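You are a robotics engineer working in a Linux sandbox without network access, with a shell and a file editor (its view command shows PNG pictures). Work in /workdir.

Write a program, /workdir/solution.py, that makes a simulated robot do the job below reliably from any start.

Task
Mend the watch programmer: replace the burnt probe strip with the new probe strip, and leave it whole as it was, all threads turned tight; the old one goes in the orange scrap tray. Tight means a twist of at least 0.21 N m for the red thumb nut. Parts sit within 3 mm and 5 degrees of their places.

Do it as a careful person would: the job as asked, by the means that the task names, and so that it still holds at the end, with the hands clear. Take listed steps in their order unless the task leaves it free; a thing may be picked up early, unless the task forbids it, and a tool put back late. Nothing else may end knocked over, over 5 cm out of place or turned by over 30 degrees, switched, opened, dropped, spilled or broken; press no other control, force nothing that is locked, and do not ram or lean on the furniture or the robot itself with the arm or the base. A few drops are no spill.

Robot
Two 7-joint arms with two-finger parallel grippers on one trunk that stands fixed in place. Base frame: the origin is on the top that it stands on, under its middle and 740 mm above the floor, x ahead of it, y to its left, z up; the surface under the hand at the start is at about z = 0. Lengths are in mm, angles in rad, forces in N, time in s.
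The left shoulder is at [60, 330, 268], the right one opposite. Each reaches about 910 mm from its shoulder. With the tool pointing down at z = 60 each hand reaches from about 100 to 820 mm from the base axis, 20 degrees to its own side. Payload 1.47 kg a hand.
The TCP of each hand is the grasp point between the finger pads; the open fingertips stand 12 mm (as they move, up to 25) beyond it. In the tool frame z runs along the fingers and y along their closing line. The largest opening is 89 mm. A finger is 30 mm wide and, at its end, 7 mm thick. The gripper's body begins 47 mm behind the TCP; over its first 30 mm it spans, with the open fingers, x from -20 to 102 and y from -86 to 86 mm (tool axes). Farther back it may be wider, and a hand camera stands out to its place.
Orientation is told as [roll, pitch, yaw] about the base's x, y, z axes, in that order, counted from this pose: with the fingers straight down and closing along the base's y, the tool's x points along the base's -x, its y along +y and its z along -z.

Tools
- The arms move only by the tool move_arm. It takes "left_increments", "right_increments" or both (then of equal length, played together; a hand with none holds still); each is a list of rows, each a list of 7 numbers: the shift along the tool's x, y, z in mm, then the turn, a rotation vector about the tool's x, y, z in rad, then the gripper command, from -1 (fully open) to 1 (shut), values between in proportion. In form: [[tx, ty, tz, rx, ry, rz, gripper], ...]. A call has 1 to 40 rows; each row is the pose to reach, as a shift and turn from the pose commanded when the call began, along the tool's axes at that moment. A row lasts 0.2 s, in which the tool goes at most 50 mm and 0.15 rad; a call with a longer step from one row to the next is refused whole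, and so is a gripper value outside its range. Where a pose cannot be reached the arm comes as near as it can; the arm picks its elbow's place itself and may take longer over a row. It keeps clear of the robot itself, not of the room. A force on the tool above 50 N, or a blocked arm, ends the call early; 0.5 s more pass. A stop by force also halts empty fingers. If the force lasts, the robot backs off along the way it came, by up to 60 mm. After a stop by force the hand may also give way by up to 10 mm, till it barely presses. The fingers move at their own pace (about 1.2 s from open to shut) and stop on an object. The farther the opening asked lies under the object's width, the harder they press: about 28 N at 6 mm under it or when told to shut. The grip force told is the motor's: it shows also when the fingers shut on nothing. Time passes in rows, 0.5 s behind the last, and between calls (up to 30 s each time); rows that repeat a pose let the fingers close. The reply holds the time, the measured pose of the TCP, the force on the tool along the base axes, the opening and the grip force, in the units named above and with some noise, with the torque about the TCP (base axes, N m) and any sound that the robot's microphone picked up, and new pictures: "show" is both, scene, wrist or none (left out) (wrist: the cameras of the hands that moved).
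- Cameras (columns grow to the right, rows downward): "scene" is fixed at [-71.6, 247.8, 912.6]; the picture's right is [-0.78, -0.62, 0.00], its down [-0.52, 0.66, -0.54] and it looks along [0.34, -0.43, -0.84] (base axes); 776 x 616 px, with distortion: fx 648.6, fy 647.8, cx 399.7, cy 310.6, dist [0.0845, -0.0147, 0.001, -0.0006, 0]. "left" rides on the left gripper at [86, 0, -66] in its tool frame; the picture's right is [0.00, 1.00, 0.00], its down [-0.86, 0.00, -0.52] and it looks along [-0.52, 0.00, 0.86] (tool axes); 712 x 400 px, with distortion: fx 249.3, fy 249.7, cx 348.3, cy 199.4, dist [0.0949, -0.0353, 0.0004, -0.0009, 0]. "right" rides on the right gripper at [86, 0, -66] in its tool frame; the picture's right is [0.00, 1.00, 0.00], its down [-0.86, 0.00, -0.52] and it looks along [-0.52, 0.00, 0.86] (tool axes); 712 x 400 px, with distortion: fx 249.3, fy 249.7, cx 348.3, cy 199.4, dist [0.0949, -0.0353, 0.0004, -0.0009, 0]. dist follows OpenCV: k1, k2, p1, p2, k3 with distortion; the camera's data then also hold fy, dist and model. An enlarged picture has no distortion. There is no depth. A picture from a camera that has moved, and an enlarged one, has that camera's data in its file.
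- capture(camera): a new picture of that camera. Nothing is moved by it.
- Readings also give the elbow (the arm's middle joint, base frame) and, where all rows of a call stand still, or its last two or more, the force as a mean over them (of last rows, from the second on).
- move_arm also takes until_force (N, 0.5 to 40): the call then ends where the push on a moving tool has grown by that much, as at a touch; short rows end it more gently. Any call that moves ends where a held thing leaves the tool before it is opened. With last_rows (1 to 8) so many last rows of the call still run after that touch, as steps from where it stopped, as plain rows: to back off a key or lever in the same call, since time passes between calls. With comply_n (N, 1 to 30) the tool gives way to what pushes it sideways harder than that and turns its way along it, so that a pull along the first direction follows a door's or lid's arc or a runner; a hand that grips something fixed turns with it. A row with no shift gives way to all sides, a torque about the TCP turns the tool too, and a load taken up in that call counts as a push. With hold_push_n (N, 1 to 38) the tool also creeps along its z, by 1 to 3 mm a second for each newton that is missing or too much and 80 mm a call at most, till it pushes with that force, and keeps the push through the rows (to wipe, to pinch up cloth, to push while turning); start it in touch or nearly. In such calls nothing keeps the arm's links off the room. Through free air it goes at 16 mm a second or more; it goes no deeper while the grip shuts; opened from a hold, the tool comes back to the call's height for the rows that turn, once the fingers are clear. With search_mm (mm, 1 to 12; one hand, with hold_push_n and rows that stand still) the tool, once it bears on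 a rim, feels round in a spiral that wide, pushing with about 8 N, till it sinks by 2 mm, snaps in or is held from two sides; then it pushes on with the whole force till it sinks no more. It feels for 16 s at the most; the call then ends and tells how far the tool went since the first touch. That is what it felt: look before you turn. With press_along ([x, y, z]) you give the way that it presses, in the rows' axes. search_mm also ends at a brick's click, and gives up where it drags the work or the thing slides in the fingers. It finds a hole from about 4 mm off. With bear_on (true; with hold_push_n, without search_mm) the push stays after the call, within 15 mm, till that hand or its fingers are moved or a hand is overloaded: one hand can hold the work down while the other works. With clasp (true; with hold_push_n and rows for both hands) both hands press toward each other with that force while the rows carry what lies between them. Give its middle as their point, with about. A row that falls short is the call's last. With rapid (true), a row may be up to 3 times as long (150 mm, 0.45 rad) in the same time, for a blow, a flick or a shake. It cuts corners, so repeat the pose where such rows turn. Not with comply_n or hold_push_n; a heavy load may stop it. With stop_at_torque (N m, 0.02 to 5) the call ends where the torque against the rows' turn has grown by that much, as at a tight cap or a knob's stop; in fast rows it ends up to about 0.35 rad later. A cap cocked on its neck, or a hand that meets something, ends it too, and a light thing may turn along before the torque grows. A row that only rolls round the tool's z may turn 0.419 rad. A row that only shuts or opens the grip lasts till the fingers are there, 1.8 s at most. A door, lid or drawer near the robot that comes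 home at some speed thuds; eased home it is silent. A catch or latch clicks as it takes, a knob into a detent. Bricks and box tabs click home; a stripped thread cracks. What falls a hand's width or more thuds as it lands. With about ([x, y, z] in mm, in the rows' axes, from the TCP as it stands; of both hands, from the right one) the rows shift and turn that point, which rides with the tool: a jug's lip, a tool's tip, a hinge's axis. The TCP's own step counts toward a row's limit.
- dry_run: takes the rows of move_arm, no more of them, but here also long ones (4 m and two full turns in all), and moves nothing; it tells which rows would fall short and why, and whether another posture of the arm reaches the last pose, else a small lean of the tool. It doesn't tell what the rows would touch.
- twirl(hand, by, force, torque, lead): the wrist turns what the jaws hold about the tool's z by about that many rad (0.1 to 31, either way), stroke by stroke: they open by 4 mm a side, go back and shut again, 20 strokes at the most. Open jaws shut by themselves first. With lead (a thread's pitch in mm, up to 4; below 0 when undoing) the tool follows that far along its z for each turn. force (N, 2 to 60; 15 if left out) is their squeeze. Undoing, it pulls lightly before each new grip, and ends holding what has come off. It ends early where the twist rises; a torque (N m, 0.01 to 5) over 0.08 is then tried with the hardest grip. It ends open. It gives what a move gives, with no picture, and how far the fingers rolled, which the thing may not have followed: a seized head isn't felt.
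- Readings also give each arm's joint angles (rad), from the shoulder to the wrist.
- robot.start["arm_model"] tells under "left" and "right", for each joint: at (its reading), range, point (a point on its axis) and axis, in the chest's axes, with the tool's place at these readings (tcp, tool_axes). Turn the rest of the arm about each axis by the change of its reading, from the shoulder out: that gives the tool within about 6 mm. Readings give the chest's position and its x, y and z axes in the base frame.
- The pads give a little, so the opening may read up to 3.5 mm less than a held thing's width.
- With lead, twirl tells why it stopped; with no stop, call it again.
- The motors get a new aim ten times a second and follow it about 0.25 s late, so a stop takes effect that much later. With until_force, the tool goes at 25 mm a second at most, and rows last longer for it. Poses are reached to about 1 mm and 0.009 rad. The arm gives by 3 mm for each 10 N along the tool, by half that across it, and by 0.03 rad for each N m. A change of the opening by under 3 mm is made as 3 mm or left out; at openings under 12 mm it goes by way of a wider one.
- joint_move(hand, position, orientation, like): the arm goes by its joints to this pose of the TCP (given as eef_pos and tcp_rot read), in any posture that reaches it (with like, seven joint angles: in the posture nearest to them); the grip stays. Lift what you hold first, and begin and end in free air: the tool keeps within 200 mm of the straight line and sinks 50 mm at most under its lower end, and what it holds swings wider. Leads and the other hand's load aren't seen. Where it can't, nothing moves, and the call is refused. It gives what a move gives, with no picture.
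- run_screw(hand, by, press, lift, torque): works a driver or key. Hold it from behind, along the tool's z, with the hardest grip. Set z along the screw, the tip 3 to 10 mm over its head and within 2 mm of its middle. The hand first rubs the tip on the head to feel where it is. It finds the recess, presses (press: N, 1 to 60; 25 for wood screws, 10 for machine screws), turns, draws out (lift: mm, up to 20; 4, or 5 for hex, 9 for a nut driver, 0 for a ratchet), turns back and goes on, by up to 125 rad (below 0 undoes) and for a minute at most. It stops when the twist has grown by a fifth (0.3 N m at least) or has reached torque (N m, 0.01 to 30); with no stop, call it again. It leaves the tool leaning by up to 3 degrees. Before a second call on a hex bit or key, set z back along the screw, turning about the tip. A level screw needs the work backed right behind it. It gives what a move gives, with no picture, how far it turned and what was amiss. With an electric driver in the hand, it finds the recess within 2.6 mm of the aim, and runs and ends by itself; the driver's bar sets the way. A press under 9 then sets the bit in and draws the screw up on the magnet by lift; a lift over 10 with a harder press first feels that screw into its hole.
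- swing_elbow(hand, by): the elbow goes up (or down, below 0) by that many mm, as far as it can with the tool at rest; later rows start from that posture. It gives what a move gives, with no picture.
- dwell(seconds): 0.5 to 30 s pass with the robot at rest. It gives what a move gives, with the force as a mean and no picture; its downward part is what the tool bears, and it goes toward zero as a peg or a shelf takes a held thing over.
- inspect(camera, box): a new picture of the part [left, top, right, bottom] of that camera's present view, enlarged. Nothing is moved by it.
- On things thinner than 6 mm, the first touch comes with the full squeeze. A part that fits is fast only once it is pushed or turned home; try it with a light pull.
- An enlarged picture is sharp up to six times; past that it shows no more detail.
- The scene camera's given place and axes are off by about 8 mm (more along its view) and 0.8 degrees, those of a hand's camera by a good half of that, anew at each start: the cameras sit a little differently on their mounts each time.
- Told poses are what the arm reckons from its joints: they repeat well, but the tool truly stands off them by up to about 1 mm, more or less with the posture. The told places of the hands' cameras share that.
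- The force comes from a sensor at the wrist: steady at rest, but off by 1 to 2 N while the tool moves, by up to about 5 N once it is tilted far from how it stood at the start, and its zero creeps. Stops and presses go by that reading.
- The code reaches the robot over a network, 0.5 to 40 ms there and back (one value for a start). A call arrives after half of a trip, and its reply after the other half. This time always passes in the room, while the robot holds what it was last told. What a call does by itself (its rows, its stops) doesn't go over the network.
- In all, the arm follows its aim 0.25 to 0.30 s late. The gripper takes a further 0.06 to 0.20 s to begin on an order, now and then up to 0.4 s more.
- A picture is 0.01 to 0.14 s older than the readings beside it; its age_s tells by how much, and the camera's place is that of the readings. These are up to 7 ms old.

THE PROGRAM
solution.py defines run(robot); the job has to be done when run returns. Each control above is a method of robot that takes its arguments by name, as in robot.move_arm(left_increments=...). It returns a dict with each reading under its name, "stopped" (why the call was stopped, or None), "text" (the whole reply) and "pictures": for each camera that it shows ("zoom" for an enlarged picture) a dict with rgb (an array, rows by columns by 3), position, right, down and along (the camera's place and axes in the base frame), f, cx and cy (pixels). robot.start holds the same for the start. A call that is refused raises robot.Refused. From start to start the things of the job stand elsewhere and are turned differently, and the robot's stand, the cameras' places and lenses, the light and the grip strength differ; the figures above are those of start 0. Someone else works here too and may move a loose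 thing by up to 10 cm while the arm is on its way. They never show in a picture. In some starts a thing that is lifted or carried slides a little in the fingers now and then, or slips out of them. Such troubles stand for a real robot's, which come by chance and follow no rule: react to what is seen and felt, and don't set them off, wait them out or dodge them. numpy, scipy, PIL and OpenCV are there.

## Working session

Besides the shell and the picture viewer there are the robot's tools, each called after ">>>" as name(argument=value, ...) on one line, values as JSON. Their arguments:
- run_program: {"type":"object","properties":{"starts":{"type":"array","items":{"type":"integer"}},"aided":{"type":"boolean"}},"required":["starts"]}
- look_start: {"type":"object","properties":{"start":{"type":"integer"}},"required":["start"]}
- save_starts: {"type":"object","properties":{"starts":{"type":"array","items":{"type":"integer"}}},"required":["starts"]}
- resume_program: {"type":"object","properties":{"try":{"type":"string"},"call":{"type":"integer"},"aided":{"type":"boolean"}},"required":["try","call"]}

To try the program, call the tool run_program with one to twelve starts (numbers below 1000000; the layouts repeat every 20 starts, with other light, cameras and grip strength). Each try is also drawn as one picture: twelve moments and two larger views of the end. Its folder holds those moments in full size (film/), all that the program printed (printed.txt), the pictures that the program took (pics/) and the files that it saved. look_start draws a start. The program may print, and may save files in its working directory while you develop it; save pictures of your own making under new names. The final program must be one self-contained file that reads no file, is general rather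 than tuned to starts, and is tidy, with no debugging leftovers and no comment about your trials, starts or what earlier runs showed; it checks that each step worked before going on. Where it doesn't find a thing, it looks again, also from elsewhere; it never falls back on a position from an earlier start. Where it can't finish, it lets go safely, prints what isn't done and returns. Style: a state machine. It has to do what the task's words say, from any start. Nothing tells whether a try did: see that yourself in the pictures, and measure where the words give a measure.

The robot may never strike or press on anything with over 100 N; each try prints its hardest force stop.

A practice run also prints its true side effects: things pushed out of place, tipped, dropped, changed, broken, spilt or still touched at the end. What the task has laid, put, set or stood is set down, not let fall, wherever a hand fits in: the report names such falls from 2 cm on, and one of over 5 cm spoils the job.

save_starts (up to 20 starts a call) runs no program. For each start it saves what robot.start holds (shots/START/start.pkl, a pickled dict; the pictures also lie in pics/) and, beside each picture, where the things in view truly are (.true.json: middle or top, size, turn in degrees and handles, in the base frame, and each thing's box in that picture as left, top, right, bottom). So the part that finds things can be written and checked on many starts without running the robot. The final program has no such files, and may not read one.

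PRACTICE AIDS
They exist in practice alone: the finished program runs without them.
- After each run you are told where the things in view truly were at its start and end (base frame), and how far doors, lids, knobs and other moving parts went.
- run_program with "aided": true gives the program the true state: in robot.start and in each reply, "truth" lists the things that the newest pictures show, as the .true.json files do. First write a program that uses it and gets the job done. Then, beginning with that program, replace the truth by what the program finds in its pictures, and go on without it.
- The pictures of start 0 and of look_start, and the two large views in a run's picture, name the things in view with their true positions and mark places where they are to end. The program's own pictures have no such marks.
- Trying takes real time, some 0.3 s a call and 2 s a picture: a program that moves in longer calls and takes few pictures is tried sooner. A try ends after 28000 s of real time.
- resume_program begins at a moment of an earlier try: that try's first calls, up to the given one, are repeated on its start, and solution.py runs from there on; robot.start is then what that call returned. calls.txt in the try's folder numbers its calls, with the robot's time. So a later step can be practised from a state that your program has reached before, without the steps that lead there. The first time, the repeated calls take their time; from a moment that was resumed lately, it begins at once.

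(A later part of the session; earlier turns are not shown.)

```bash
cd /workdir && cat src/00_header.py src/10_frames.py src/20_edges.py src/30_shapes.py src/40_colours.py
```

```text
"""Mend the watch programmer: swap the burnt probe strip for the new one and build it up again.

Lengths are in mm, angles in rad, forces in N. Poses are 4 x 4 matrices in the base frame. A thing's own
frame lies in the middle of its foot, with x along its length.
"""

import contextlib
import enum
import itertools
from dataclasses import dataclass, replace

import cv2
import numpy as np
from scipy import ndimage
from scipy.spatial.transform import Rotation

PIXEL_MIDDLE = 0.5
MOUNT_DOUBT = np.array([6, 6, 10, 0.01, 0.01, 0.01])
WIDE_OPEN = 89.0


class Setback(Exception):
    """A step that did not go as it should."""


class Slipped(Setback):
    """The held thing has left the fingers."""


class OutOfReach(Setback):
    """The arm falls short of a pose."""


# ---------------------------------------------------------------- frames

UP = np.array([0.0, 0.0, 1.0])
TOOL_AT_ZERO = np.diag([-1.0, 1.0, -1.0])


def wrap(angle):
    return (angle + np.pi) % (2 * np.pi) - np.pi


def turn(rotvec):
    return Rotation.from_rotvec(np.array(rotvec, float)).as_matrix()


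def rotvec(matrix):
    return Rotation.from_matrix(matrix).as_rotvec()


def frame(position=(0, 0, 0), axes=None):
    pose = np.eye(4)
    pose[:3, 3] = position
    if axes is not None:
        pose[:3, :3] = axes
    return pose


def shift(x=0.0, y=0.0, z=0.0):
    return frame((x, y, z))


def spin(x=0.0, y=0.0, z=0.0):
    return frame(axes=turn((x, y, z)))


def flat(x, y, z, yaw):
    return frame((x, y, z), turn((0, 0, yaw)))


def nudge(six):
    """The pose of a shift and a rotation vector."""
    return frame(six[:3], turn(six[3:]))


def inverse(pose):
    return frame(-pose[:3, :3].T @ pose[:3, 3], pose[:3, :3].T)


def apply(pose, points):
    return np.asarray(points, float) @ pose[:3, :3].T + pose[:3, 3]


def heading(pose):
    return np.arctan2(pose[1, 0], pose[0, 0])


def at_height(pose, z):
    return frame((pose[0, 3], pose[1, 3], z), pose[:3, :3])


def raised(pose, by):
    return shift(z=by) @ pose


def levelled(pose, z):
    return flat(*pose[:2, 3], z, heading(pose))


def facing_like(pose, other):
    """The pose, turned end for end if that brings its heading nearer to the other's."""
    return pose @ spin(z=np.pi * (abs(wrap(heading(pose) - heading(other))) > np.pi / 2))


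def tilt(pose):
    return float(np.arccos(np.clip(pose[2, 2], -1, 1)))


def apart(a, b):
    """Level distance between two poses or points."""
    a, b = (np.asarray(p, float) for p in (a, b))
    a, b = (p[:2, 3] if p.ndim == 2 else p[:2] for p in (a, b))
    return float(np.linalg.norm(a - b))


def downward(x, y, z, azimuth):
    """A tool pose with the fingers down and the camera on the side of the azimuth."""
    return flat(x, y, z, azimuth) @ spin(x=np.pi)


def grown(boxes, margin):
    """Boxes (pose, low, high), larger by the margin on all sides."""
    return [(pose, np.subtract(low, margin), np.add(high, margin)) for pose, low, high, *_ in boxes]


def hollow(pose, low, high, thickness):
    """The four walls of a box that stands about its pose."""
    walls = [((low[0], high[1] - thickness, 0), high), ((high[0] - thickness, low[1], 0), high)]
    return [(pose @ spin(z=side), *wall, 0) for side in (0, np.pi) for wall in walls]


def is_within(points, boxes):
    inside = [(apply(inverse(pose), points), low, high) for pose, low, high, *_ in boxes]
    return np.any([np.all((local > low) & (local < high), -1) for local, low, high in inside], 0)


# ---------------------------------------------------------------- pictures and edge fitting

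class Camera:
    """What is learnt about a camera: its error on the mount, in its own axes, and how it sees the table."""

    def __init__(self):
        self.error = np.zeros(6)
        self.table = None


class View:
    """A picture, with the pose that it was taken from and the boxes that block its sight."""

    def __init__(self, picture, camera, blinds=()):
        self.rgb = np.asarray(picture["rgb"], np.float32)
        self.smooth = cv2.GaussianBlur(self.rgb, (0, 0), 0.8)
        self.size = np.array(self.rgb.shape[1::-1])
        axes = np.column_stack([picture[key] for key in ("right", "down", "along")])
        self.told = frame(picture["position"], turn(rotvec(axes)))
        self.focal = np.array([picture["f"], picture.get("fy", picture["f"])])
        self.centre = np.array([picture["cx"], picture["cy"]]) - PIXEL_MIDDLE
        self.lens = np.array(picture.get("dist", np.zeros(5)), float)
        self.camera = camera
        self.blinds = list(blinds)

    @property
    def pose(self):
        return self.told @ nudge(self.camera.error)

    def pixels(self, local):
        """Pixels of points in the camera's axes; far off the picture for what it can't see."""
        depth = np.maximum(local[..., 2], 1e-3)
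        x, y = local[..., 0] / depth, local[..., 1] / depth
        k1, k2, p1, p2, k3 = self.lens
        r2 = x * x + y * y
        bend = 1 + r2 * (k1 + r2 * (k2 + r2 * k3))
        bent = np.stack([x * bend + 2 * p1 * x * y + p2 * (r2 + 2 * x * x),
                         y * bend + 2 * p2 * x * y + p1 * (r2 + 2 * y * y)], -1)
        return np.where((r2 < 2.9)[..., None], bent * self.focal + self.centre, -1e4)

    def project(self, points):
        return self.pixels(apply(inverse(self.pose), points))

    def on_level(self, pixels, z):
        """Where the rays of these pixels meet the level z."""
        matrix = np.array([[self.focal[0], 0, self.centre[0]], [0, self.focal[1], self.centre[1]], [0, 0, 1]])
        plain = cv2.undistortPoints(np.asarray(pixels, float).reshape(-1, 1, 2), matrix, self.lens)[:, 0]
        pose = self.pose
        rays = np.column_stack([plain, np.ones(len(plain))]) @ pose[:3, :3].T
        return pose[:3, 3] + rays * (z - pose[2, 3]) / np.minimum(rays[:, 2:], -1e-3)

    def sees(self, points, blinds=(), margin=2):
        """Which points lie in the picture with no blind (pose, low, high) in front of them."""
        pixels = self.project(points)
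        clear = np.all((pixels >= margin) & (pixels < self.size - 1 - margin), -1)
        for pose, low, high in self.blinds + list(blinds):
            back = inverse(pose)
            eye = apply(back, self.pose[:3, 3])
            rays = apply(back, points) - eye
            rays[np.abs(rays) < 1e-9] = 1e-9
            near, far = (np.array(low) - eye) / rays, (np.array(high) - eye) / rays
            enter, leave = np.minimum(near, far).max(-1), np.maximum(near, far).min(-1)
            clear &= ~((enter < leave) & (enter < 1) & (leave > 0))
        return clear

    def clear(self, blinds=()):
        """A picture that is 1 where nothing blocks the sight of the table."""
        pixels = np.stack(np.meshgrid(*(np.linspace(0, side - 1, side // 4) for side in self.size)), -1)
        clear = self.sees(self.on_level(pixels, 0), blinds).reshape(pixels.shape[:2])
        return cv2.resize(clear.astype(np.float32), tuple(map(int, self.size)))

    def sample(self, image, pixels):
        return cv2.remap(image, pixels.astype(np.float32), None, cv2.INTER_LINEAR, borderMode=cv2.BORDER_REPLICATE)


class Shape:
    """A thing's visible edges, as points with a tangent and the normals of the faces that show them."""

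    def __init__(self):
        self.edges = np.zeros((0, 4, 3))
        self.solids = []

    def line(self, start, end, face, other=None, spacing=4.0):
        start, end = np.array(start, float), np.array(end, float)
        length = np.linalg.norm(end - start)
        count = int(np.clip(length / spacing, 5, 40))
        rows = [(start + (end - start) * t, (end - start) / length, face, face if other is None else other)
                for t in (np.arange(count) + 1.0) / (count + 1)]
        self.edges = np.concatenate([self.edges, np.array(rows, float)])
        return self

    def loop(self, points, face=UP):
        """A closed, smooth outline of a flat face."""
        tangents = np.roll(points, -1, 0) - np.roll(points, 1, 0)
        tangents /= np.linalg.norm(tangents, axis=1)[:, None]
        faces = np.tile(face, (len(points), 1))
        self.edges = np.concatenate([self.edges, np.stack([points, tangents, faces, faces], 1)])
        return self

    def circle(self, x, y, z, radius, count=12, face=UP):
        angles = np.arange(count) * 2 * np.pi / count
        return self.loop(np.column_stack([x + radius * np.cos(angles), y + radius * np.sin(angles),
                                          np.full(count, z)]), face)

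    def solid(self, low, high):
        self.solids.append((np.array(low) + 0.3, np.array(high) - 0.3))
        return self

    def block(self, length, width, foot, top, foot_edges=True):
        ring = np.array([(-1, -1, 0), (1, -1, 0), (1, 1, 0), (-1, 1, 0)]) * (length / 2, width / 2, 0)
        for start, end in zip(ring, np.roll(ring, -1, 0)):
            outward = (start + end) / np.linalg.norm(start + end)
            self.line(start + top * UP, end + top * UP, UP, outward)
            if foot_edges:
                self.line(start + foot * UP, end + foot * UP, outward, spacing=12.0)
            self.line(start + foot * UP, end + foot * UP, -UP)
        return self.solid((-length / 2, -width / 2, foot), (length / 2, width / 2, top))

    def add(self, other, x=0.0, z=0.0):
        edges = other.edges.copy()
        edges[:, 0] += (x, 0, z)
        self.edges = np.concatenate([self.edges, edges])
        self.solids += [(low + (x, 0, z), high + (x, 0, z)) for low, high in other.solids]
        return self


class Scan:
    """How sharp the picture's steps are across each visible edge point, up to reach mm from it."""

    STEP = 0.5

    def __init__(self, view, shape, pose, reach):
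        self.view = view
        points = apply(pose, shape.edges[:, 0])
        tangents, faces, others = (shape.edges[:, k] @ pose[:3, :3].T for k in (1, 2, 3))
        sight = view.pose[:3, 3] - points
        distance = np.linalg.norm(sight, axis=1)
        facing = np.maximum((sight * faces).sum(1), (sight * others).sum(1)) / distance
        keep = (facing > 0.12) & view.sees(points, [(pose, *solid) for solid in shape.solids], margin=4)
        self.count = int(keep.sum())
        if not self.count:
            return
        self.local = shape.edges[keep, 0]
        self.lengthwise = np.abs(shape.edges[keep, 1, 0]) > 0.95
        self.origin = view.project(points[keep])
        along = view.project(points[keep] + 0.2 * tangents[keep]) - self.origin
        along /= np.linalg.norm(along, axis=1)[:, None] + 1e-9
        self.across = along[:, ::-1] * (1, -1)
        self.scale = view.focal[0] / apply(inverse(view.pose), points[keep])[:, 2]
        self.half = int(min(reach * self.scale.max() + 3, 90) / self.STEP)
        self.offsets = np.arange(-self.half, self.half + 1) * self.STEP
        pixels = self.origin[:, None] + self.across[:, None] * self.offsets[:, None]
        colours = sum(view.sample(view.smooth, pixels + side * along[:, None]) for side in (-1.5, 0, 1.5)) / 3
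        self.steps = np.linalg.norm(np.gradient(colours, self.STEP, axis=1), axis=2)
        self.dazzled = colours[:, np.abs(self.offsets) <= 2].min((1, 2)) > 245

    def offset(self, pose, error):
        """How far across its edge each point lies, in pixels, with this pose and camera error."""
        local = apply(inverse(self.view.told @ nudge(error)) @ pose, self.local)
        return ((self.view.pixels(local) - self.origin) * self.across).sum(1)

    def slopes(self, pose, of_camera=False):
        error = self.view.camera.error
        tiny = np.diag([1e-2] * 3 + [1e-4] * 3)
        moved = [self.offset(pose, error + d) if of_camera else self.offset(pose @ nudge(d), error) for d in tiny]
        return (np.column_stack(moved) - self.offset(pose, error)[:, None]) / tiny.diagonal()

    def peaks(self):
        inner = self.steps[:, 1:-1]
        tops = (inner >= self.steps[:, :-2]) & (inner > self.steps[:, 2:]) & (inner > 2.5)
        return np.pad(np.where(tops, inner / (inner + 8), 0), ((0, 0), (1, 1)))

    def match(self, tolerance):
        """The likeliest step near each point: its offset in pixels and a weight."""
        width = np.maximum(tolerance * self.scale, 0.8)[:, None]
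        merit = self.peaks() * np.exp(-0.5 * (self.offsets / width) ** 2)
        rows, best = np.arange(self.count), np.clip(merit.argmax(1), 1, 2 * self.half - 1)
        before, top, after = (self.steps[rows, best + k] for k in (-1, 0, 1))
        finer = np.clip(0.5 * (before - after) / np.minimum(before - 2 * top + after, -1e-6), -1, 1)
        return self.offsets[best] + finer * self.STEP, merit[rows, best]

    def fits(self, miss, merit):
        return (merit > 0.05) & (np.abs(miss) < np.maximum(0.6 * self.scale, 0.8))


def vote(shape, pose, views, spans, pitch=1.5):
    """The pose, on a grid of spans about the given one, that lays most edges on steps of the pictures."""
    length, width = np.abs(shape.edges[:, 0, :2]).max(0)
    levers = np.array([1, 1, 1, width, length, max(length, width)])
    units = pitch / levers
    axes = [np.arange(-round(span / unit), round(span / unit) + 1) * unit for span, unit in zip(spans, units)]
    grid = np.stack(np.meshgrid(*axes, indexing="ij"), -1).reshape(-1, 6).astype(np.float32)
    reach = max(spans[:3]) + max(levers[3:] * spans[3:]) + pitch
    votes = np.zeros(len(grid))
    for view in views:
        scan = Scan(view, shape, pose, reach)
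        if not scan.count:
            continue
        blur = 0.6 * pitch * np.median(scan.scale) / scan.STEP
        lobe = -0.5 * (np.arange(-int(2 * blur) - 1, int(2 * blur) + 2) / blur) ** 2
        merit = np.exp(ndimage.grey_dilation(np.log(scan.peaks() + 1e-6), structure=lobe[None]))
        for row, slope in zip(merit, scan.slopes(pose).astype(np.float32)):
            votes += row[np.clip(np.rint(grid @ slope / scan.STEP).astype(int) + scan.half, 0, 2 * scan.half)]
    return pose @ nudge(grid[np.argmax(votes - 1e-3 * np.abs(grid / units).sum(1))])


def refine(shape, pose, views, freedom, tolerances=(1.5, 1.0, 0.6, 0.4), camera=None, seeds=None):
    """Fit the pose to the edges, and with a camera its error too. Gives the pose and the share that fits.

    freedom holds the pose's expected errors in its own axes; seeds, a pose for each view to start matching from.
    The edges along the thing make up only half of the share, as they also fit where it is shifted lengthwise.
    """
    doubt = np.r_[np.maximum(freedom, 1e-7), MOUNT_DOUBT if camera else np.full(6, 1e-7)]
    change = np.r_[np.zeros(6), camera.error if camera else np.zeros(6)]
    share = 0.0
    for tolerance in tolerances:
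        scans = [Scan(view, shape, seed, 3 * tolerance) for view, seed in zip(views, seeds or [pose] * len(views))]
        found = [(scan, *scan.match(tolerance)) for scan in scans if scan.count]
        if not found:
            return pose, 0.0
        for sweep in range(4):
            normal, pull, fits = np.diag(doubt ** -2.0), -change / doubt ** 2, []
            for scan, offsets, merit in found:
                miss = offsets - scan.offset(pose, scan.view.camera.error)
                slopes = np.hstack([scan.slopes(pose),
                                    scan.slopes(pose, True) if camera else np.zeros((scan.count, 6))])
                width = np.maximum(0.5 * tolerance * scan.scale, 0.4) * (30 if seeds and sweep == 0 else 1)
                weight = merit / (1 + (miss / width) ** 2) / np.maximum(0.5 * scan.scale, 1.0) ** 2
                normal += slopes.T @ (slopes * weight[:, None])
                pull += slopes.T @ (weight * miss)
                fits.append(scan.fits(miss, merit))
            step = np.linalg.solve(normal, pull)
            change += step
            pose = pose @ nudge(step[:6])
            if camera:
                camera.error = change[6:].copy()
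        fits = np.concatenate(fits)
        lengthwise, counts = np.hstack([(scan.lengthwise, 1 - 0.7 * scan.dazzled) for scan, _, _ in found])
        seeds, share = None, np.mean([fits[lengthwise == k].sum() / max(counts[lengthwise == k].sum(), 8) for k in (0, 1)])
    return pose, float(share)


# ---------------------------------------------------------------- what the things look like

STUD_X, STUD_TOP = 115.0, 100.0
NESTS_X = (-75.0, -25.0, 25.0, 75.0)
DISPLAY = (27.5, 33.2, 5)    # length, width, radius of the corners
LEAFLET_WIDTH, LEAFLET_SLOPE, LEAFLET_LEAN = 420.0, 306.0, np.radians(60)


def rounded(length, width, radius, x, z):
    """Points on the corners of a rounded rectangle."""
    angles = np.concatenate([np.radians(np.linspace(1, 89, 5) + 90 * quarter) for quarter in range(4)])
    ring = np.column_stack([np.cos(angles), np.sin(angles)])
    ring = radius * ring + np.sign(ring) * (length / 2 - radius, width / 2 - radius)
    return np.column_stack([ring[:, 0] + x, ring[:, 1], np.full(len(ring), z)])


def base_shape():
    shape = Shape().block(277.6, 108, 0, 35, foot_edges=False)
    for x in NESTS_X:
        shape.circle(x, -43.8, 35.6, 2.5, count=8)
    for end in (-1, 1):
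        shape.circle(end * STUD_X, 0, 47, 9, count=16).circle(end * STUD_X, 0, STUD_TOP - 0.3, 2.95)
        shape.solid((end * STUD_X - 4, -4, 47), (end * STUD_X + 4, 4, STUD_TOP - 0.3))
        for side in (-1, 1):
            shape.line((end * 98.8, side * 5.6, 40), (end * 98.8, side * 18.7, 40), UP)
            shape.line((end * 85.7, side * 18.7, 40), (end * 98.8, side * 18.7, 40), UP)
    return shape


def strip_shape(probes=True):
    shape = Shape().block(188.6, 30, 0, 11.6)
    for x in NESTS_X if probes else ():
        shape.loop(rounded(13, 5, 1, x, 14.3)[[0, 4, 5, 9, 10, 14, 15, 19]])
    return shape


def module_shape(sides=True):
    """A watch module shows the outline of its display."""
    shape = Shape().loop(rounded(*DISPLAY, 0, 11)).solid((-15, -18, 0), (15, 18, 10))
    for side in (-1, 1) if sides else ():
        shape.line((-10, side * DISPLAY[1] / 2, 11), (10, side * DISPLAY[1] / 2, 11), UP, spacing=2.5)
        shape.line((side * DISPLAY[0] / 2, -12, 11), (side * DISPLAY[0] / 2, 12, 11), UP)
    return shape


def drilled(length, width, foot, top, radius, underneath):
    """A block with holes for the studs, and round things of the radius underneath at the nests."""
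    shape = Shape().block(length, width, foot, top)
    for x in (-STUD_X, STUD_X):
        shape.circle(x, 0, top, radius, count=16).circle(x, 0, foot, radius, count=16, face=-UP)
    for x in NESTS_X:
        shape.circle(x, 0, 0, underneath, count=16, face=-UP)
    return shape


def plate_shape(modules=True):
    shape = drilled(256, 54, 0, 8, 4.8, 6.5)
    for x in NESTS_X:
        if modules:
            shape.add(module_shape(sides=False), x, 8)
            continue
        shape.circle(x, 0, 8, 6.5, count=8)
        for end, side in itertools.product((-1, 1), repeat=2):
            shape.line((x + end * 19, side * 9, 12), (x + end * 19, side * 24, 12), UP)
    return shape


def bar_shape():
    return drilled(255.6, 23.6, 6.8, 18, 5.25, 8)


def nut_shape(lobes=True):
    shape = Shape().circle(0, 0, 19, 4.3, count=16).solid((-14, -14, 7), (14, 14, 19))
    if not lobes:
        return shape
    angles = np.arange(56) * 2 * np.pi / 56
    radii = 13.5 + 1.63 * np.cos(7 * angles)
    return shape.loop(np.column_stack([radii * np.cos(angles), radii * np.sin(angles), np.full(56, 19)]))


def tray_shape():
    shape = Shape().loop(rounded(259, 118, 25, 0, 33))
    for side in (-1, 1):
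        shape.line((-105, side * 59, 33), (105, side * 59, 33), UP)
        shape.line((side * 129.5, -35, 33), (side * 129.5, 35, 33), UP)
    return shape


def leaflet_shape():
    face = spin(x=LEAFLET_LEAN)
    ring = apply(face, np.array([(-0.5, 0, 0), (0.5, 0, 0), (0.5, 1, 0), (-0.5, 1, 0)]) * (LEAFLET_WIDTH, LEAFLET_SLOPE, 0))
    shape = Shape()
    for start, end in zip(ring, np.roll(ring, -1, 0)):
        shape.line(start, end, face[:3, 2])
    return shape


def whole_shape():
    shape = base_shape().add(plate_shape(), z=47).add(bar_shape(), z=66)
    return shape.add(nut_shape(lobes=False), -STUD_X, 84).add(nut_shape(lobes=False), STUD_X, 84)


# ---------------------------------------------------------------- finding things by their colour

TABLE_BROWN = np.array([112.0, 93.0, 78.0], np.float32)


def ramp(value, low, high):
    return np.clip((value - low) / (high - low), 0, 1)


def table_colour(view):
    """The commonest colour of the table in front of the robot."""
    points = np.stack(np.meshgrid(np.arange(100, 460, 8.0), np.arange(-420, 420, 8.0), [0.0]), -1).reshape(-1, 3)
    colours = view.sample(view.smooth, view.project(points[view.sees(points)])[None])[0]
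    logs = np.log(colours[colours[:, 0] > colours[:, 2]] + 5)
    logs = logs[::len(logs) // 400 + 1]
    tones = np.column_stack([0.25 * logs[:, 1], logs[:, 0] - logs[:, 1], logs[:, 1] - logs[:, 2]])
    near = np.linalg.norm(tones[:, None] - tones, axis=2) < 0.07
    return np.exp(np.median(logs[near[near.sum(1).argmax()]], 0)) - 5


def balanced(view):
    """The picture's channels as if the table had its usual brown."""
    return np.moveaxis((view.smooth + 3) * (TABLE_BROWN + 3) / (view.camera.table + 3), 2, 0)


def red(view):
    r, g, b = balanced(view)
    return ramp((r - np.maximum(g, b)) / r, 0.25, 0.4) * ramp((g - b) / r, 0.2, 0.13) * ramp(r, 40, 70)


def dark_red(view):
    """Red, in the shade too."""
    r, g, b = balanced(view)
    return ramp((r - np.maximum(g, b)) / r, 0.22, 0.36) * ramp((g - b) / r, 0.22, 0.15)


def brass(view):
    r, g, b = balanced(view)
    return ramp((g - b) / r, 0.2, 0.32) * ramp(g / r, 0.52, 0.6)


def orange(view):
    r, g, b = balanced(view)
    return ramp((r - b) / r, 0.42, 0.55) * ramp((g - b) / r, 0.12, 0.19) * ramp(r, 60, 100)


def green(view):
    r, g, b = balanced(view)
    return ramp((g - np.maximum(r, b)) / g, 0.0, 0.12) * ramp(g, 20, 35)


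def blue(view):
    r, g, b = balanced(view)
    return ramp((b - r) / b, 0.48, 0.62) * ramp((b - g) / b, 0.22, 0.36) * ramp(b, 25, 45)


def black(view):
    r, g, b = balanced(view)
    return ramp(g, 110, 80) * ramp(np.abs(b - r) / (b + 20), 0.4, 0.25) * (1 - brown(view))


def brown(view):
    r, g, b = np.log(balanced(view) / (TABLE_BROWN[:, None, None] + 3))
    return ramp(np.hypot(r - g, g - b), 0.11, 0.06) * ramp(np.abs(g + 0.1), 0.7, 0.5)


def pale(view):
    r, g, b = balanced(view)
    washed_out = ramp(view.smooth.min(2), 240, 250)
    return np.maximum(ramp(g, 105, 135) * ramp(b / r, 0.72, 0.8), washed_out)


def slate(view):
    r, g, b = balanced(view)
    return ramp((b - r) / b, 0.16, 0.22) * ramp((b - r) / b, 0.5, 0.42) * ramp((b - g) / b, 0.0, 0.05)


def backdrop(view):
    """The colours of the table, the tray and the programmer's base."""
    return np.max([brown(view), orange(view), slate(view)], 0)


def not_brown(view):
    return 1 - brown(view)


class Chart:
    """A level grid over a part of the table, which pictures are laid onto."""

    def __init__(self, low=(0, -840), high=(800, 620), cell=4.0):
        self.low, self.cell = np.array(low, float), cell
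        self.points = np.stack(np.meshgrid(*(np.arange(a, b, cell) for a, b in zip(low, high)), [0.0],
                                           indexing="ij"), -1)[:, :, 0]

    @classmethod
    def around(cls, pose, reach, cell=3.0):
        return cls(pose[:2, 3] - reach, pose[:2, 3] + reach, cell)

    def paint(self, view, colour, level, blinds=()):
        """How much of the colour each cell has; NaN where the view doesn't see it."""
        points = self.points + level * UP
        amount = view.sample(colour(view).astype(np.float32), view.project(points))
        return np.where(view.sees(points, blinds), amount, np.nan)

    def at(self, image, points):
        cells = np.rint((points[..., :2] - self.low) / self.cell).astype(int)
        inside = np.all((cells >= 0) & (cells < image.shape[:2]), -1)
        cells[~inside] = 0
        values = image[cells[..., 0], cells[..., 1]]
        values[~inside] = 0
        return values

    def best(self, image, patches, rims, yaws):
        """The pose where the image is full in the patches and empty in the rims: boxes (x, y, length, width)."""
        reach = max(np.hypot(abs(x) + length / 2, abs(y) + width / 2) for x, y, length, width in rims)
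        steps = np.arange(-int(reach / self.cell), int(reach / self.cell) + 1) * self.cell
        grid = np.stack(np.meshgrid(steps, steps, [0.0], indexing="ij"), -1)[:, :, 0]
        found = []
        for yaw in yaws:
            local = apply(spin(z=-yaw), grid)
            inner, outer = (np.max([ramp(length / 2 - np.abs(local[..., 0] - x), -self.cell / 2, self.cell / 2)
                                    * ramp(width / 2 - np.abs(local[..., 1] - y), -self.cell / 2, self.cell / 2)
                                    for x, y, length, width in boxes], 0) for boxes in (patches, rims))
            outer = outer * (1 - inner)
            scores = cv2.filter2D(image.astype(np.float32), -1, inner / inner.sum() - outer / outer.sum(),
                                  borderType=cv2.BORDER_REPLICATE)
            cell = np.unravel_index(scores.argmax(), scores.shape)
            found.append((float(scores[cell]), flat(*self.points[cell], yaw)))
        return max(found, key=lambda pair: pair[0])


@dataclass
class Blot:
    """A thing from afar: patches of one colour, each of this size, at these places along it."""

    colour: object
    top: float
    length: float
    width: float
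    places: tuple = (0.0,)

    def find(self, views, chart, foot=0.0, blinds=()):
        """The best match in any of the views: a score up to 1, and the pose."""
        patches = [(x, 0, self.length, self.width) for x in self.places]
        rims = [(x, 0, self.length + 28, self.width + 28) for x in self.places]
        is_round = np.ptp(self.places) + self.length == self.width
        yaws = np.linspace(0, np.pi, 1 if is_round else 48, endpoint=False)
        images = [np.nan_to_num(chart.paint(view, self.colour, foot + self.top, blinds), nan=0.2) for view in views]
        score, pose = max((chart.best(image, patches, rims, yaws) for image in images), key=lambda pair: pair[0])
        return score, at_height(pose, foot)


NUT_PAIR = Blot(red, 100, 26, 26, (-STUD_X, STUD_X))
TRAY_BLOT = Blot(orange, 28, 256, 116)


def find_leaflet(views, device):
    """The leaflet behind the device, first by its foot edge, then by its outline: a score and the pose."""
    chart = Chart.around(device @ shift(y=200), 520, cell=5.0)
    images = np.array([chart.paint(view, lambda v: pale(v) - brown(v), 0) for view in views])
    image = np.nansum(images, 0) / np.maximum(np.isfinite(images).sum(0), 1)
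    image[apply(inverse(device), chart.points)[..., 1] < 0] = 0
    score, pose = chart.best(image / 2, [(0, 15, LEAFLET_WIDTH, 30)], [(0, 5, LEAFLET_WIDTH + 120, 50)],
                             heading(device) + np.linspace(-0.5, 0.5, 41))
    return score, vote(leaflet_shape(), pose, views, (16, 16, 0, 0, 0, 0.05), pitch=4)
```

```bash
cd /workdir && cat src/45_parts.py src/47_seek.py
```

```text
# ---------------------------------------------------------------- the parts

GOOD_FIT, FAIR_FIT = 0.6, 0.52    # shares of a part's edges that have to show


def prism(length, width, radius, *levels):
    return np.vstack([rounded(length, width, radius, 0, z) for z in levels])


@dataclass
class Sketch:
    """A small part in two colours. Its layers are convex solids, each with how much it shows of both."""

    colours: tuple
    middle: float        # the height of its body's middle
    turns: tuple         # about its own axis, that make it look different
    from_above: list
    from_below: list

    def draw(self, view, pose, half):
        """Where it shows each colour, in a patch about its middle."""
        corner = view.project(apply(pose, self.middle * UP)) - half
        patch = np.zeros((2 * half + 1, 2 * half + 1, 2), np.uint8)
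        for solid, shows in self.from_above if (inverse(pose) @ view.pose)[2, 3] > 0 else self.from_below:
            outline = cv2.convexHull(np.rint(16 * (view.project(apply(pose, solid)) - corner)).astype(np.int32))
            cv2.fillConvexPoly(patch, outline, shows, cv2.LINE_8, 4)
        return np.moveaxis(patch, 2, 0).astype(np.float32)


KNOB, HUB, CASE = prism(27.6, 27.6, 13.8, 6.5, 19), prism(16, 16, 8, 0, 6.5), prism(33, 39, 8, 1, 10)
NUT_SKETCH = Sketch((dark_red, brass), 13.0, (0,), [(KNOB, (2, 0)), (prism(8, 8, 4, 19), (0, 0))],
                    [(KNOB, (2, 0)), (HUB, (0, 0)), (prism(16, 16, 8, 0), (0, 3)), (prism(7, 7, 3.5, 0), (0, 0))])
MODULE_SKETCH = Sketch((blue, black), 5.5, np.arange(4) * np.pi / 4,
                       [(CASE, (2, 0)), (prism(*DISPLAY, 11), (0, 1))], [(CASE, (2, 0))])


@dataclass(eq=False)
class Kind:
    """What a kind of part looks like and how it is held."""

    shape: Shape
    blot: Blot
    size: tuple          # length, width, height
    grip_height: float   # of the TCP above its foot
    grip_places: tuple   # of the TCP along it, toward the camera; the best one first
    symmetry: int        # how many ways round it fits
    entry: float         # how far above its seat it meets the studs or the brackets
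    sketch: Sketch = None

    @property
    def is_small(self):
        return self.size[0] < WIDE_OPEN

    @property
    def squeeze(self):
        """The opening for a full grip; not narrower, so that empty fingers catch nothing else."""
        return self.size[1] - 8

    def is_between(self, opening):
        """Whether fingers that have shut to this opening have the part."""
        return -4 < opening - self.size[1] < 2.5

    @property
    def box(self):
        length, width, height = self.size
        return np.array([-length / 2, -width / 2, 0]), np.array([length / 2, width / 2, height])

    @property
    def ends(self):
        return np.array([(end * (self.size[0] / 2 - 15), 0, 0) for end in (-1, 1)])

    @property
    def underside(self):
        length, width, _ = self.size
        return np.array([(x, y, 0) for x in np.linspace(-length / 2, length / 2, int(length / 20) + 2)
                         for y in (-width / 2, 0, width / 2)])

    def lie(self, lean):
        """The pose of a part that has tipped over by lean, in its stance: a frame in the middle of its lowest side.

        A small part tips about the stance's y, a long one about its length.
        """
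        length, width, height = self.size
        if not self.is_small:
            return shift(z=(width if lean % np.pi else height) / 2) @ spin(x=lean) @ shift(z=-height / 2)
        middle, sine, cosine = self.sketch.middle, np.sin(lean), np.cos(lean)
        rise = max((length / 2 - 1) * sine + (height - middle) * abs(cosine), 8 * sine + middle * cosine)
        return shift(z=rise) @ spin(y=lean) @ shift(z=-middle)


NUT = Kind(nut_shape(), Blot(red, 16, 26, 26), (30, 30, 19), 28.0, (0,), 7, 16.0, NUT_SKETCH)
MODULE = Kind(module_shape(), Blot(blue, 8, 33, 39), (33, 39, 11), 27.5, (0,), 2, 4.0, MODULE_SKETCH)
BAR = Kind(bar_shape(), Blot(not_brown, 14, 256, 26), (256, 24, 18), 30.0, (0, 12, -12), 2, 27.2)
PLATE = Kind(plate_shape(), Blot(not_brown, 8, 256, 54), (256, 54, 19), 22.5, (0, 8, -8), 1, 53.0)
BARE_PLATE = replace(PLATE, shape=plate_shape(modules=False), size=(256, 54, 12))
STRIP = Kind(strip_shape(), Blot(green, 10, 190, 30), (190, 30, 20), 26.0, (0, 15, 30, 45, 60, -20, -40, -60), 2, 5.0)
BURNT_STRIP = replace(STRIP, shape=strip_shape(probes=False))


class Place(enum.Enum):
    SEAT = "in its seat"
    TABLE = "on the table"
    TRAY = "in the scrap tray"


@dataclass(eq=False)
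class Part:
    name: str
    kind: Kind
    seat: np.ndarray         # in the frame of its carrier, or else of the programmer
    place: Place = None      # None while it is in none of them
    carrier: "Part" = None
    pose: np.ndarray = None  # its stance, if it has tipped over; None while it rides on its carrier
    lean: float = 0.0        # how far it has tipped over
    twist: float = 0.0       # what a nut has been turned up to

    @property
    def opening(self):
        is_on_side = not self.kind.is_small and self.lean % np.pi
        return self.kind.size[2 if is_on_side else 1] + 22

    @property
    def needs_turning_over(self):
        return self.lean and not self.kind.is_small and self.kind is not BURNT_STRIP


@dataclass
class Step:
    part: Part
    place: Place
    twist: float = 0.0       # to turn a seated nut up to
    slack: float = 0.0       # the angle to turn it back by after that

    @property
    def done(self):
        return self.part.place is self.place and self.part.twist >= self.twist

    def __str__(self):
        return f"{self.part.name} " + (f"turned up to {self.twist} N m" if self.twist else self.place.value)


def fit(kind, guess, views, spans, freedom):
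    """The pose of a part near the guess by its edges, and the share of them that fits."""
    phases = np.linspace(-1, 1, 6, endpoint=False) * np.pi / 7 if kind is NUT else [0]
    fits = [refine(kind.shape, vote(kind.shape, guess @ spin(z=phase), views, spans), views, freedom)
            for phase in phases]
    return max(fits, key=lambda pair: pair[1])


def calibrate(views, guess, camera):
    """Find a camera's error from its views of the whole programmer. Gives that one's pose and the share that fits."""
    shape = whole_shape()
    seeds = []
    for view in views:
        rough = vote(shape, guess, [view], (27, 27, 21, 0, 0, 0.05), pitch=3)
        rough = vote(shape, rough, [view], (6, 6, 6, 0, 0, 0.025))
        seeds.append(refine(shape, rough, [view], (5, 5, 5, 0.015, 0.015, 0.02)))
    best = max(share for _, share in seeds)
    good = [k for k, (_, share) in enumerate(seeds) if share >= 0.85 * best]
    pose, _ = refine(shape, guess, [views[k] for k in good], (20, 20, 0, 0, 0, 0.05), (1, 1, 0.6), camera,
                     [seeds[k][0] for k in good])
    return refine(shape, pose, views, (3, 3, 0, 0, 0, 0.02), (1.5, 1, 0.6, 0.4, 0.4), camera)


# ---------------------------------------------------------------- finding a part that has fallen

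class Volume:
    """The space above a piece of the table, as a chart on many levels, but for what known boxes fill.

    clutter holds the boxes whose edges may be taken for those of the part.
    """

    CELL, RISE = 2.0, 4.0

    def __init__(self, centre, views, known, clutter, reach=230):
        self.chart = Chart.around(centre, reach, self.CELL)
        self.levels = np.arange(4, 140, self.RISE)
        self.points = self.chart.points[:, :, None] + self.levels[:, None] * UP
        self.views, self.known, self.clutter = views, known, grown(clutter, 4)

    def is_open(self, points):
        return ~is_within(points, grown(self.known, 3))

    def agreed(self, picture_of, measure=lambda chart: chart, masks=()):
        """The mean over the views of a measure on their charts. It is strongest on the level that a thing is on."""
        total, count = 0, 0
        for view in self.views:
            picture, clear = picture_of(view).astype(np.float32), view.clear(masks)
            pixels = view.project(self.points)
            seen = np.dstack([view.sample(clear, pixels[:, :, k]) > 0.99 for k in range(len(self.levels))])
            charts = np.dstack([measure(view.sample(picture, pixels[:, :, k])) for k in range(len(self.levels))])
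            total, count = total + charts * seen, count + seen
        return total * self.is_open(self.points) / np.maximum(count, 2)

    def is_strange(self, points):
        """Whether there is something at these points that is neither a known thing nor what lies under them."""
        looks = [view.sample(backdrop(view).astype(np.float32), view.project(points)[None])[0, view.sees(points)]
                 for view in self.views]
        return is_within(points, self.known).mean() < 0.25 and (np.concatenate(looks) < 0.5).sum() > 0.8 * len(points)

    def bars(self, edges, length, width):
        """The best places for two parallel edges so long and so far apart: poses midway between them."""
        piece, stride, pad = 32, 8, 14
        steps = np.arange(len(edges)) * self.CELL - len(edges) * self.CELL / 2
        grid = np.stack(np.meshgrid(steps, steps, [0.0], indexing="ij"), -1)[:, :, 0]
        middles = np.arange(piece - length, length - piece + 8, 2 * piece) / 2
        half, found = round(width / 2 / self.CELL), []
        for yaw in np.arange(0, np.pi, 0.03):
            turned = flat(*self.chart.points.mean((0, 1)), yaw)
            along = -(self.chart.at(edges, apply(turned, grid)) * np.exp(-2j * yaw).astype(edges.dtype)).real
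            pieces = ndimage.uniform_filter1d(along, int(piece / self.CELL), axis=0)[::int(stride / self.CELL)]
            left, right = np.roll(pieces, half, 1), np.roll(pieces, -half, 1)
            pairs = np.pad(np.minimum(left, right) + (left + right) / 2, ((pad, pad), (0, 0), (pad, pad)))
            for slope in np.linspace(-0.45, 0.45, 19):
                starts = pad + np.rint(np.outer(middles, (np.cos(slope) / stride, np.sin(slope) / self.RISE))).astype(int)
                scores = sum(pairs[i:i + len(pieces), :, k:k + len(self.levels)] for i, k in starts)
                i, j, k = np.unravel_index(scores.argmax(), scores.shape)
                found.append((scores[i, j, k], turned @ shift(steps[0] + i * stride, steps[j], self.levels[k]) @ spin(y=-slope)))
        return distinct(pose for _, pose in sorted(found, key=lambda pair: -pair[0])[:200])


DEBUG = False
def distinct(poses):
    """Those of these poses of a long thing that don't lie along an earlier one."""
    kept = []
    for pose in poses:
        if all(np.abs(apply(inverse(other) @ pose, [(-60, 0, 0), (60, 0, 0)])[:, 1:]).max() > 8 for other in kept):
            kept.append(pose)
    return kept


def edge_field(chart):
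    """A chart's steps in colour as complex numbers: up to 1 in size, at twice the angle of their direction."""
    gx, gy = np.gradient(chart, axis=(0, 1))
    doubled = ((gx + 1j * gy) ** 2).sum(2)
    return ndimage.gaussian_filter(doubled / (np.abs(doubled) + 60), 0.7).astype(np.complex64)


def seek_long(kind, volume, hint):
    """The ways that a long part may lie in the volume: the evidence for each, its stance and its lean."""
    views, (low, high) = volume.views, kind.shape.solids[0]
    _, width, thickness = high - low
    fields = [volume.agreed(lambda view: view.smooth, edge_field, masks) for masks in (volume.clutter, ())]
    guesses = [(hint, 0)]
    for view in views:
        view.blinds += grown(volume.known, -2)
    for leans, across, deep in (((0, np.pi), width, thickness), ((-np.pi / 2, np.pi / 2), thickness, width)):
        faces = distinct(face for edges in fields for face in volume.bars(edges, kind.size[0], across)[:3])
        for face, lean in itertools.product(faces, leans):
            pose = face @ shift(z=-deep / 2) @ spin(x=lean) @ shift(*-(low + high) / 2)
            pose = vote(kind.shape, pose, views, (24, 3, 4.5, 0, 0.03, 0.02))
            guesses.append((vote(kind.shape, pose, views, (3, 3, 4.5, 0.5, 0, 0)), lean))
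    spine = (low + high) / 2 + np.outer(np.linspace(-0.48, 0.48, 25), (kind.size[0], 0, 0))
    for guess, lean in guesses:
        pose, share = fit(kind, guess, views, (3, 3, 3, 0, 0, 0), (4, 3, 3, 0.1, 0.03, 0.03))
        scans = [scan for view in views if (scan := Scan(view, kind.shape, pose, 1.2)).count]
        points = sum(scan.count for scan in scans)
        if DEBUG: print("     ", round(share, 2), points, volume.is_strange(apply(pose, spine)), lean, apply(pose, (0, 0, kind.size[2] / 2)).round(), round(tilt(pose), 2))
        if share > FAIR_FIT and points > 120 and volume.is_strange(apply(pose, spine)):
            marks = sum((scan.fits(*scan.match(0.4))[~scan.lengthwise] - 0.35).sum() for scan in scans)
            yield 200 * (share - 0.4) + marks, pose @ inverse(kind.lie(lean)), lean


def seek_small(kind, volume):
    """How a small part lies where the volume has most of its colour: the evidence, its stance and its lean."""
    sketch, half = kind.sketch, 32
    amount = ndimage.gaussian_filter(volume.agreed(kind.blot.colour), 9 / np.array([volume.CELL] * 2 + [volume.RISE]))
    amount /= 1 + np.linalg.norm(volume.chart.points - volume.chart.points.mean((0, 1)), axis=2)[..., None] / 300
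    spot = volume.points[np.unravel_index(amount.argmax(), amount.shape)]
    places = spot + 1.5 * (np.indices((25, 25, 13)).reshape(3, -1).T - (12, 12, 6))
    places, looks, found = places[volume.is_open(places)], [], []
    for view in volume.views:
        middle, clear = view.project(spot), view.clear()
        if 0 < view.sample(clear, middle[None, None]).item():
            pictures = [(2 * colour(view).astype(np.float32) - 1) * clear for colour in sketch.colours]
            patches = [cv2.getRectSubPix(picture, (4 * half + 1,) * 2, middle.tolist()) for picture in pictures]
            pixel_area = (np.linalg.norm(view.pose[:3, 3] - spot) / view.focal[0]) ** 2
            looks.append((view, patches, (view.project(places) - middle + half)[None], pixel_area))
    if len(looks) < 2 or not len(places):
        return
    for lean, own in itertools.product(np.linspace(0, np.pi, 17), sketch.turns):
        for yaw in np.linspace(0, 2 * np.pi, int(32 * np.sin(lean)) + 1, endpoint=False):
            pose, area = flat(*spot, yaw) @ spin(y=lean) @ spin(z=own) @ shift(z=-sketch.middle), 0
            for view, patches, pixels, pixel_area in looks:
                masks = sketch.draw(view, pose, half)
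                matches = sum(cv2.matchTemplate(*pair, cv2.TM_CCORR) for pair in zip(patches, masks))
                area = area + view.sample(matches, pixels)[0] * pixel_area / len(looks)
            foot = places[area.argmax()] - apply(kind.lie(lean), sketch.middle * UP)
            found.append((area.max(), flat(*foot, yaw + own * np.cos(lean) * (np.sin(lean) < 0.5)), lean))
    area, stance, lean = max(found, key=lambda way: way[0])
    if DEBUG: print("     small", spot, round(area), stance[:3, 3], round(np.degrees(heading(stance))), round(lean, 2))
    if area > 500:
        if lean < 0.5:
            spans = (3, 3, 6, 0, 0, 0.8 * (kind is MODULE))
            pose, share = fit(kind, stance, volume.views, spans, (3, 3, 3, 0.1, 0.1, 0.1))
            stance, lean = pose if share > GOOD_FIT else stance, 0
        yield area, stance, lean
```

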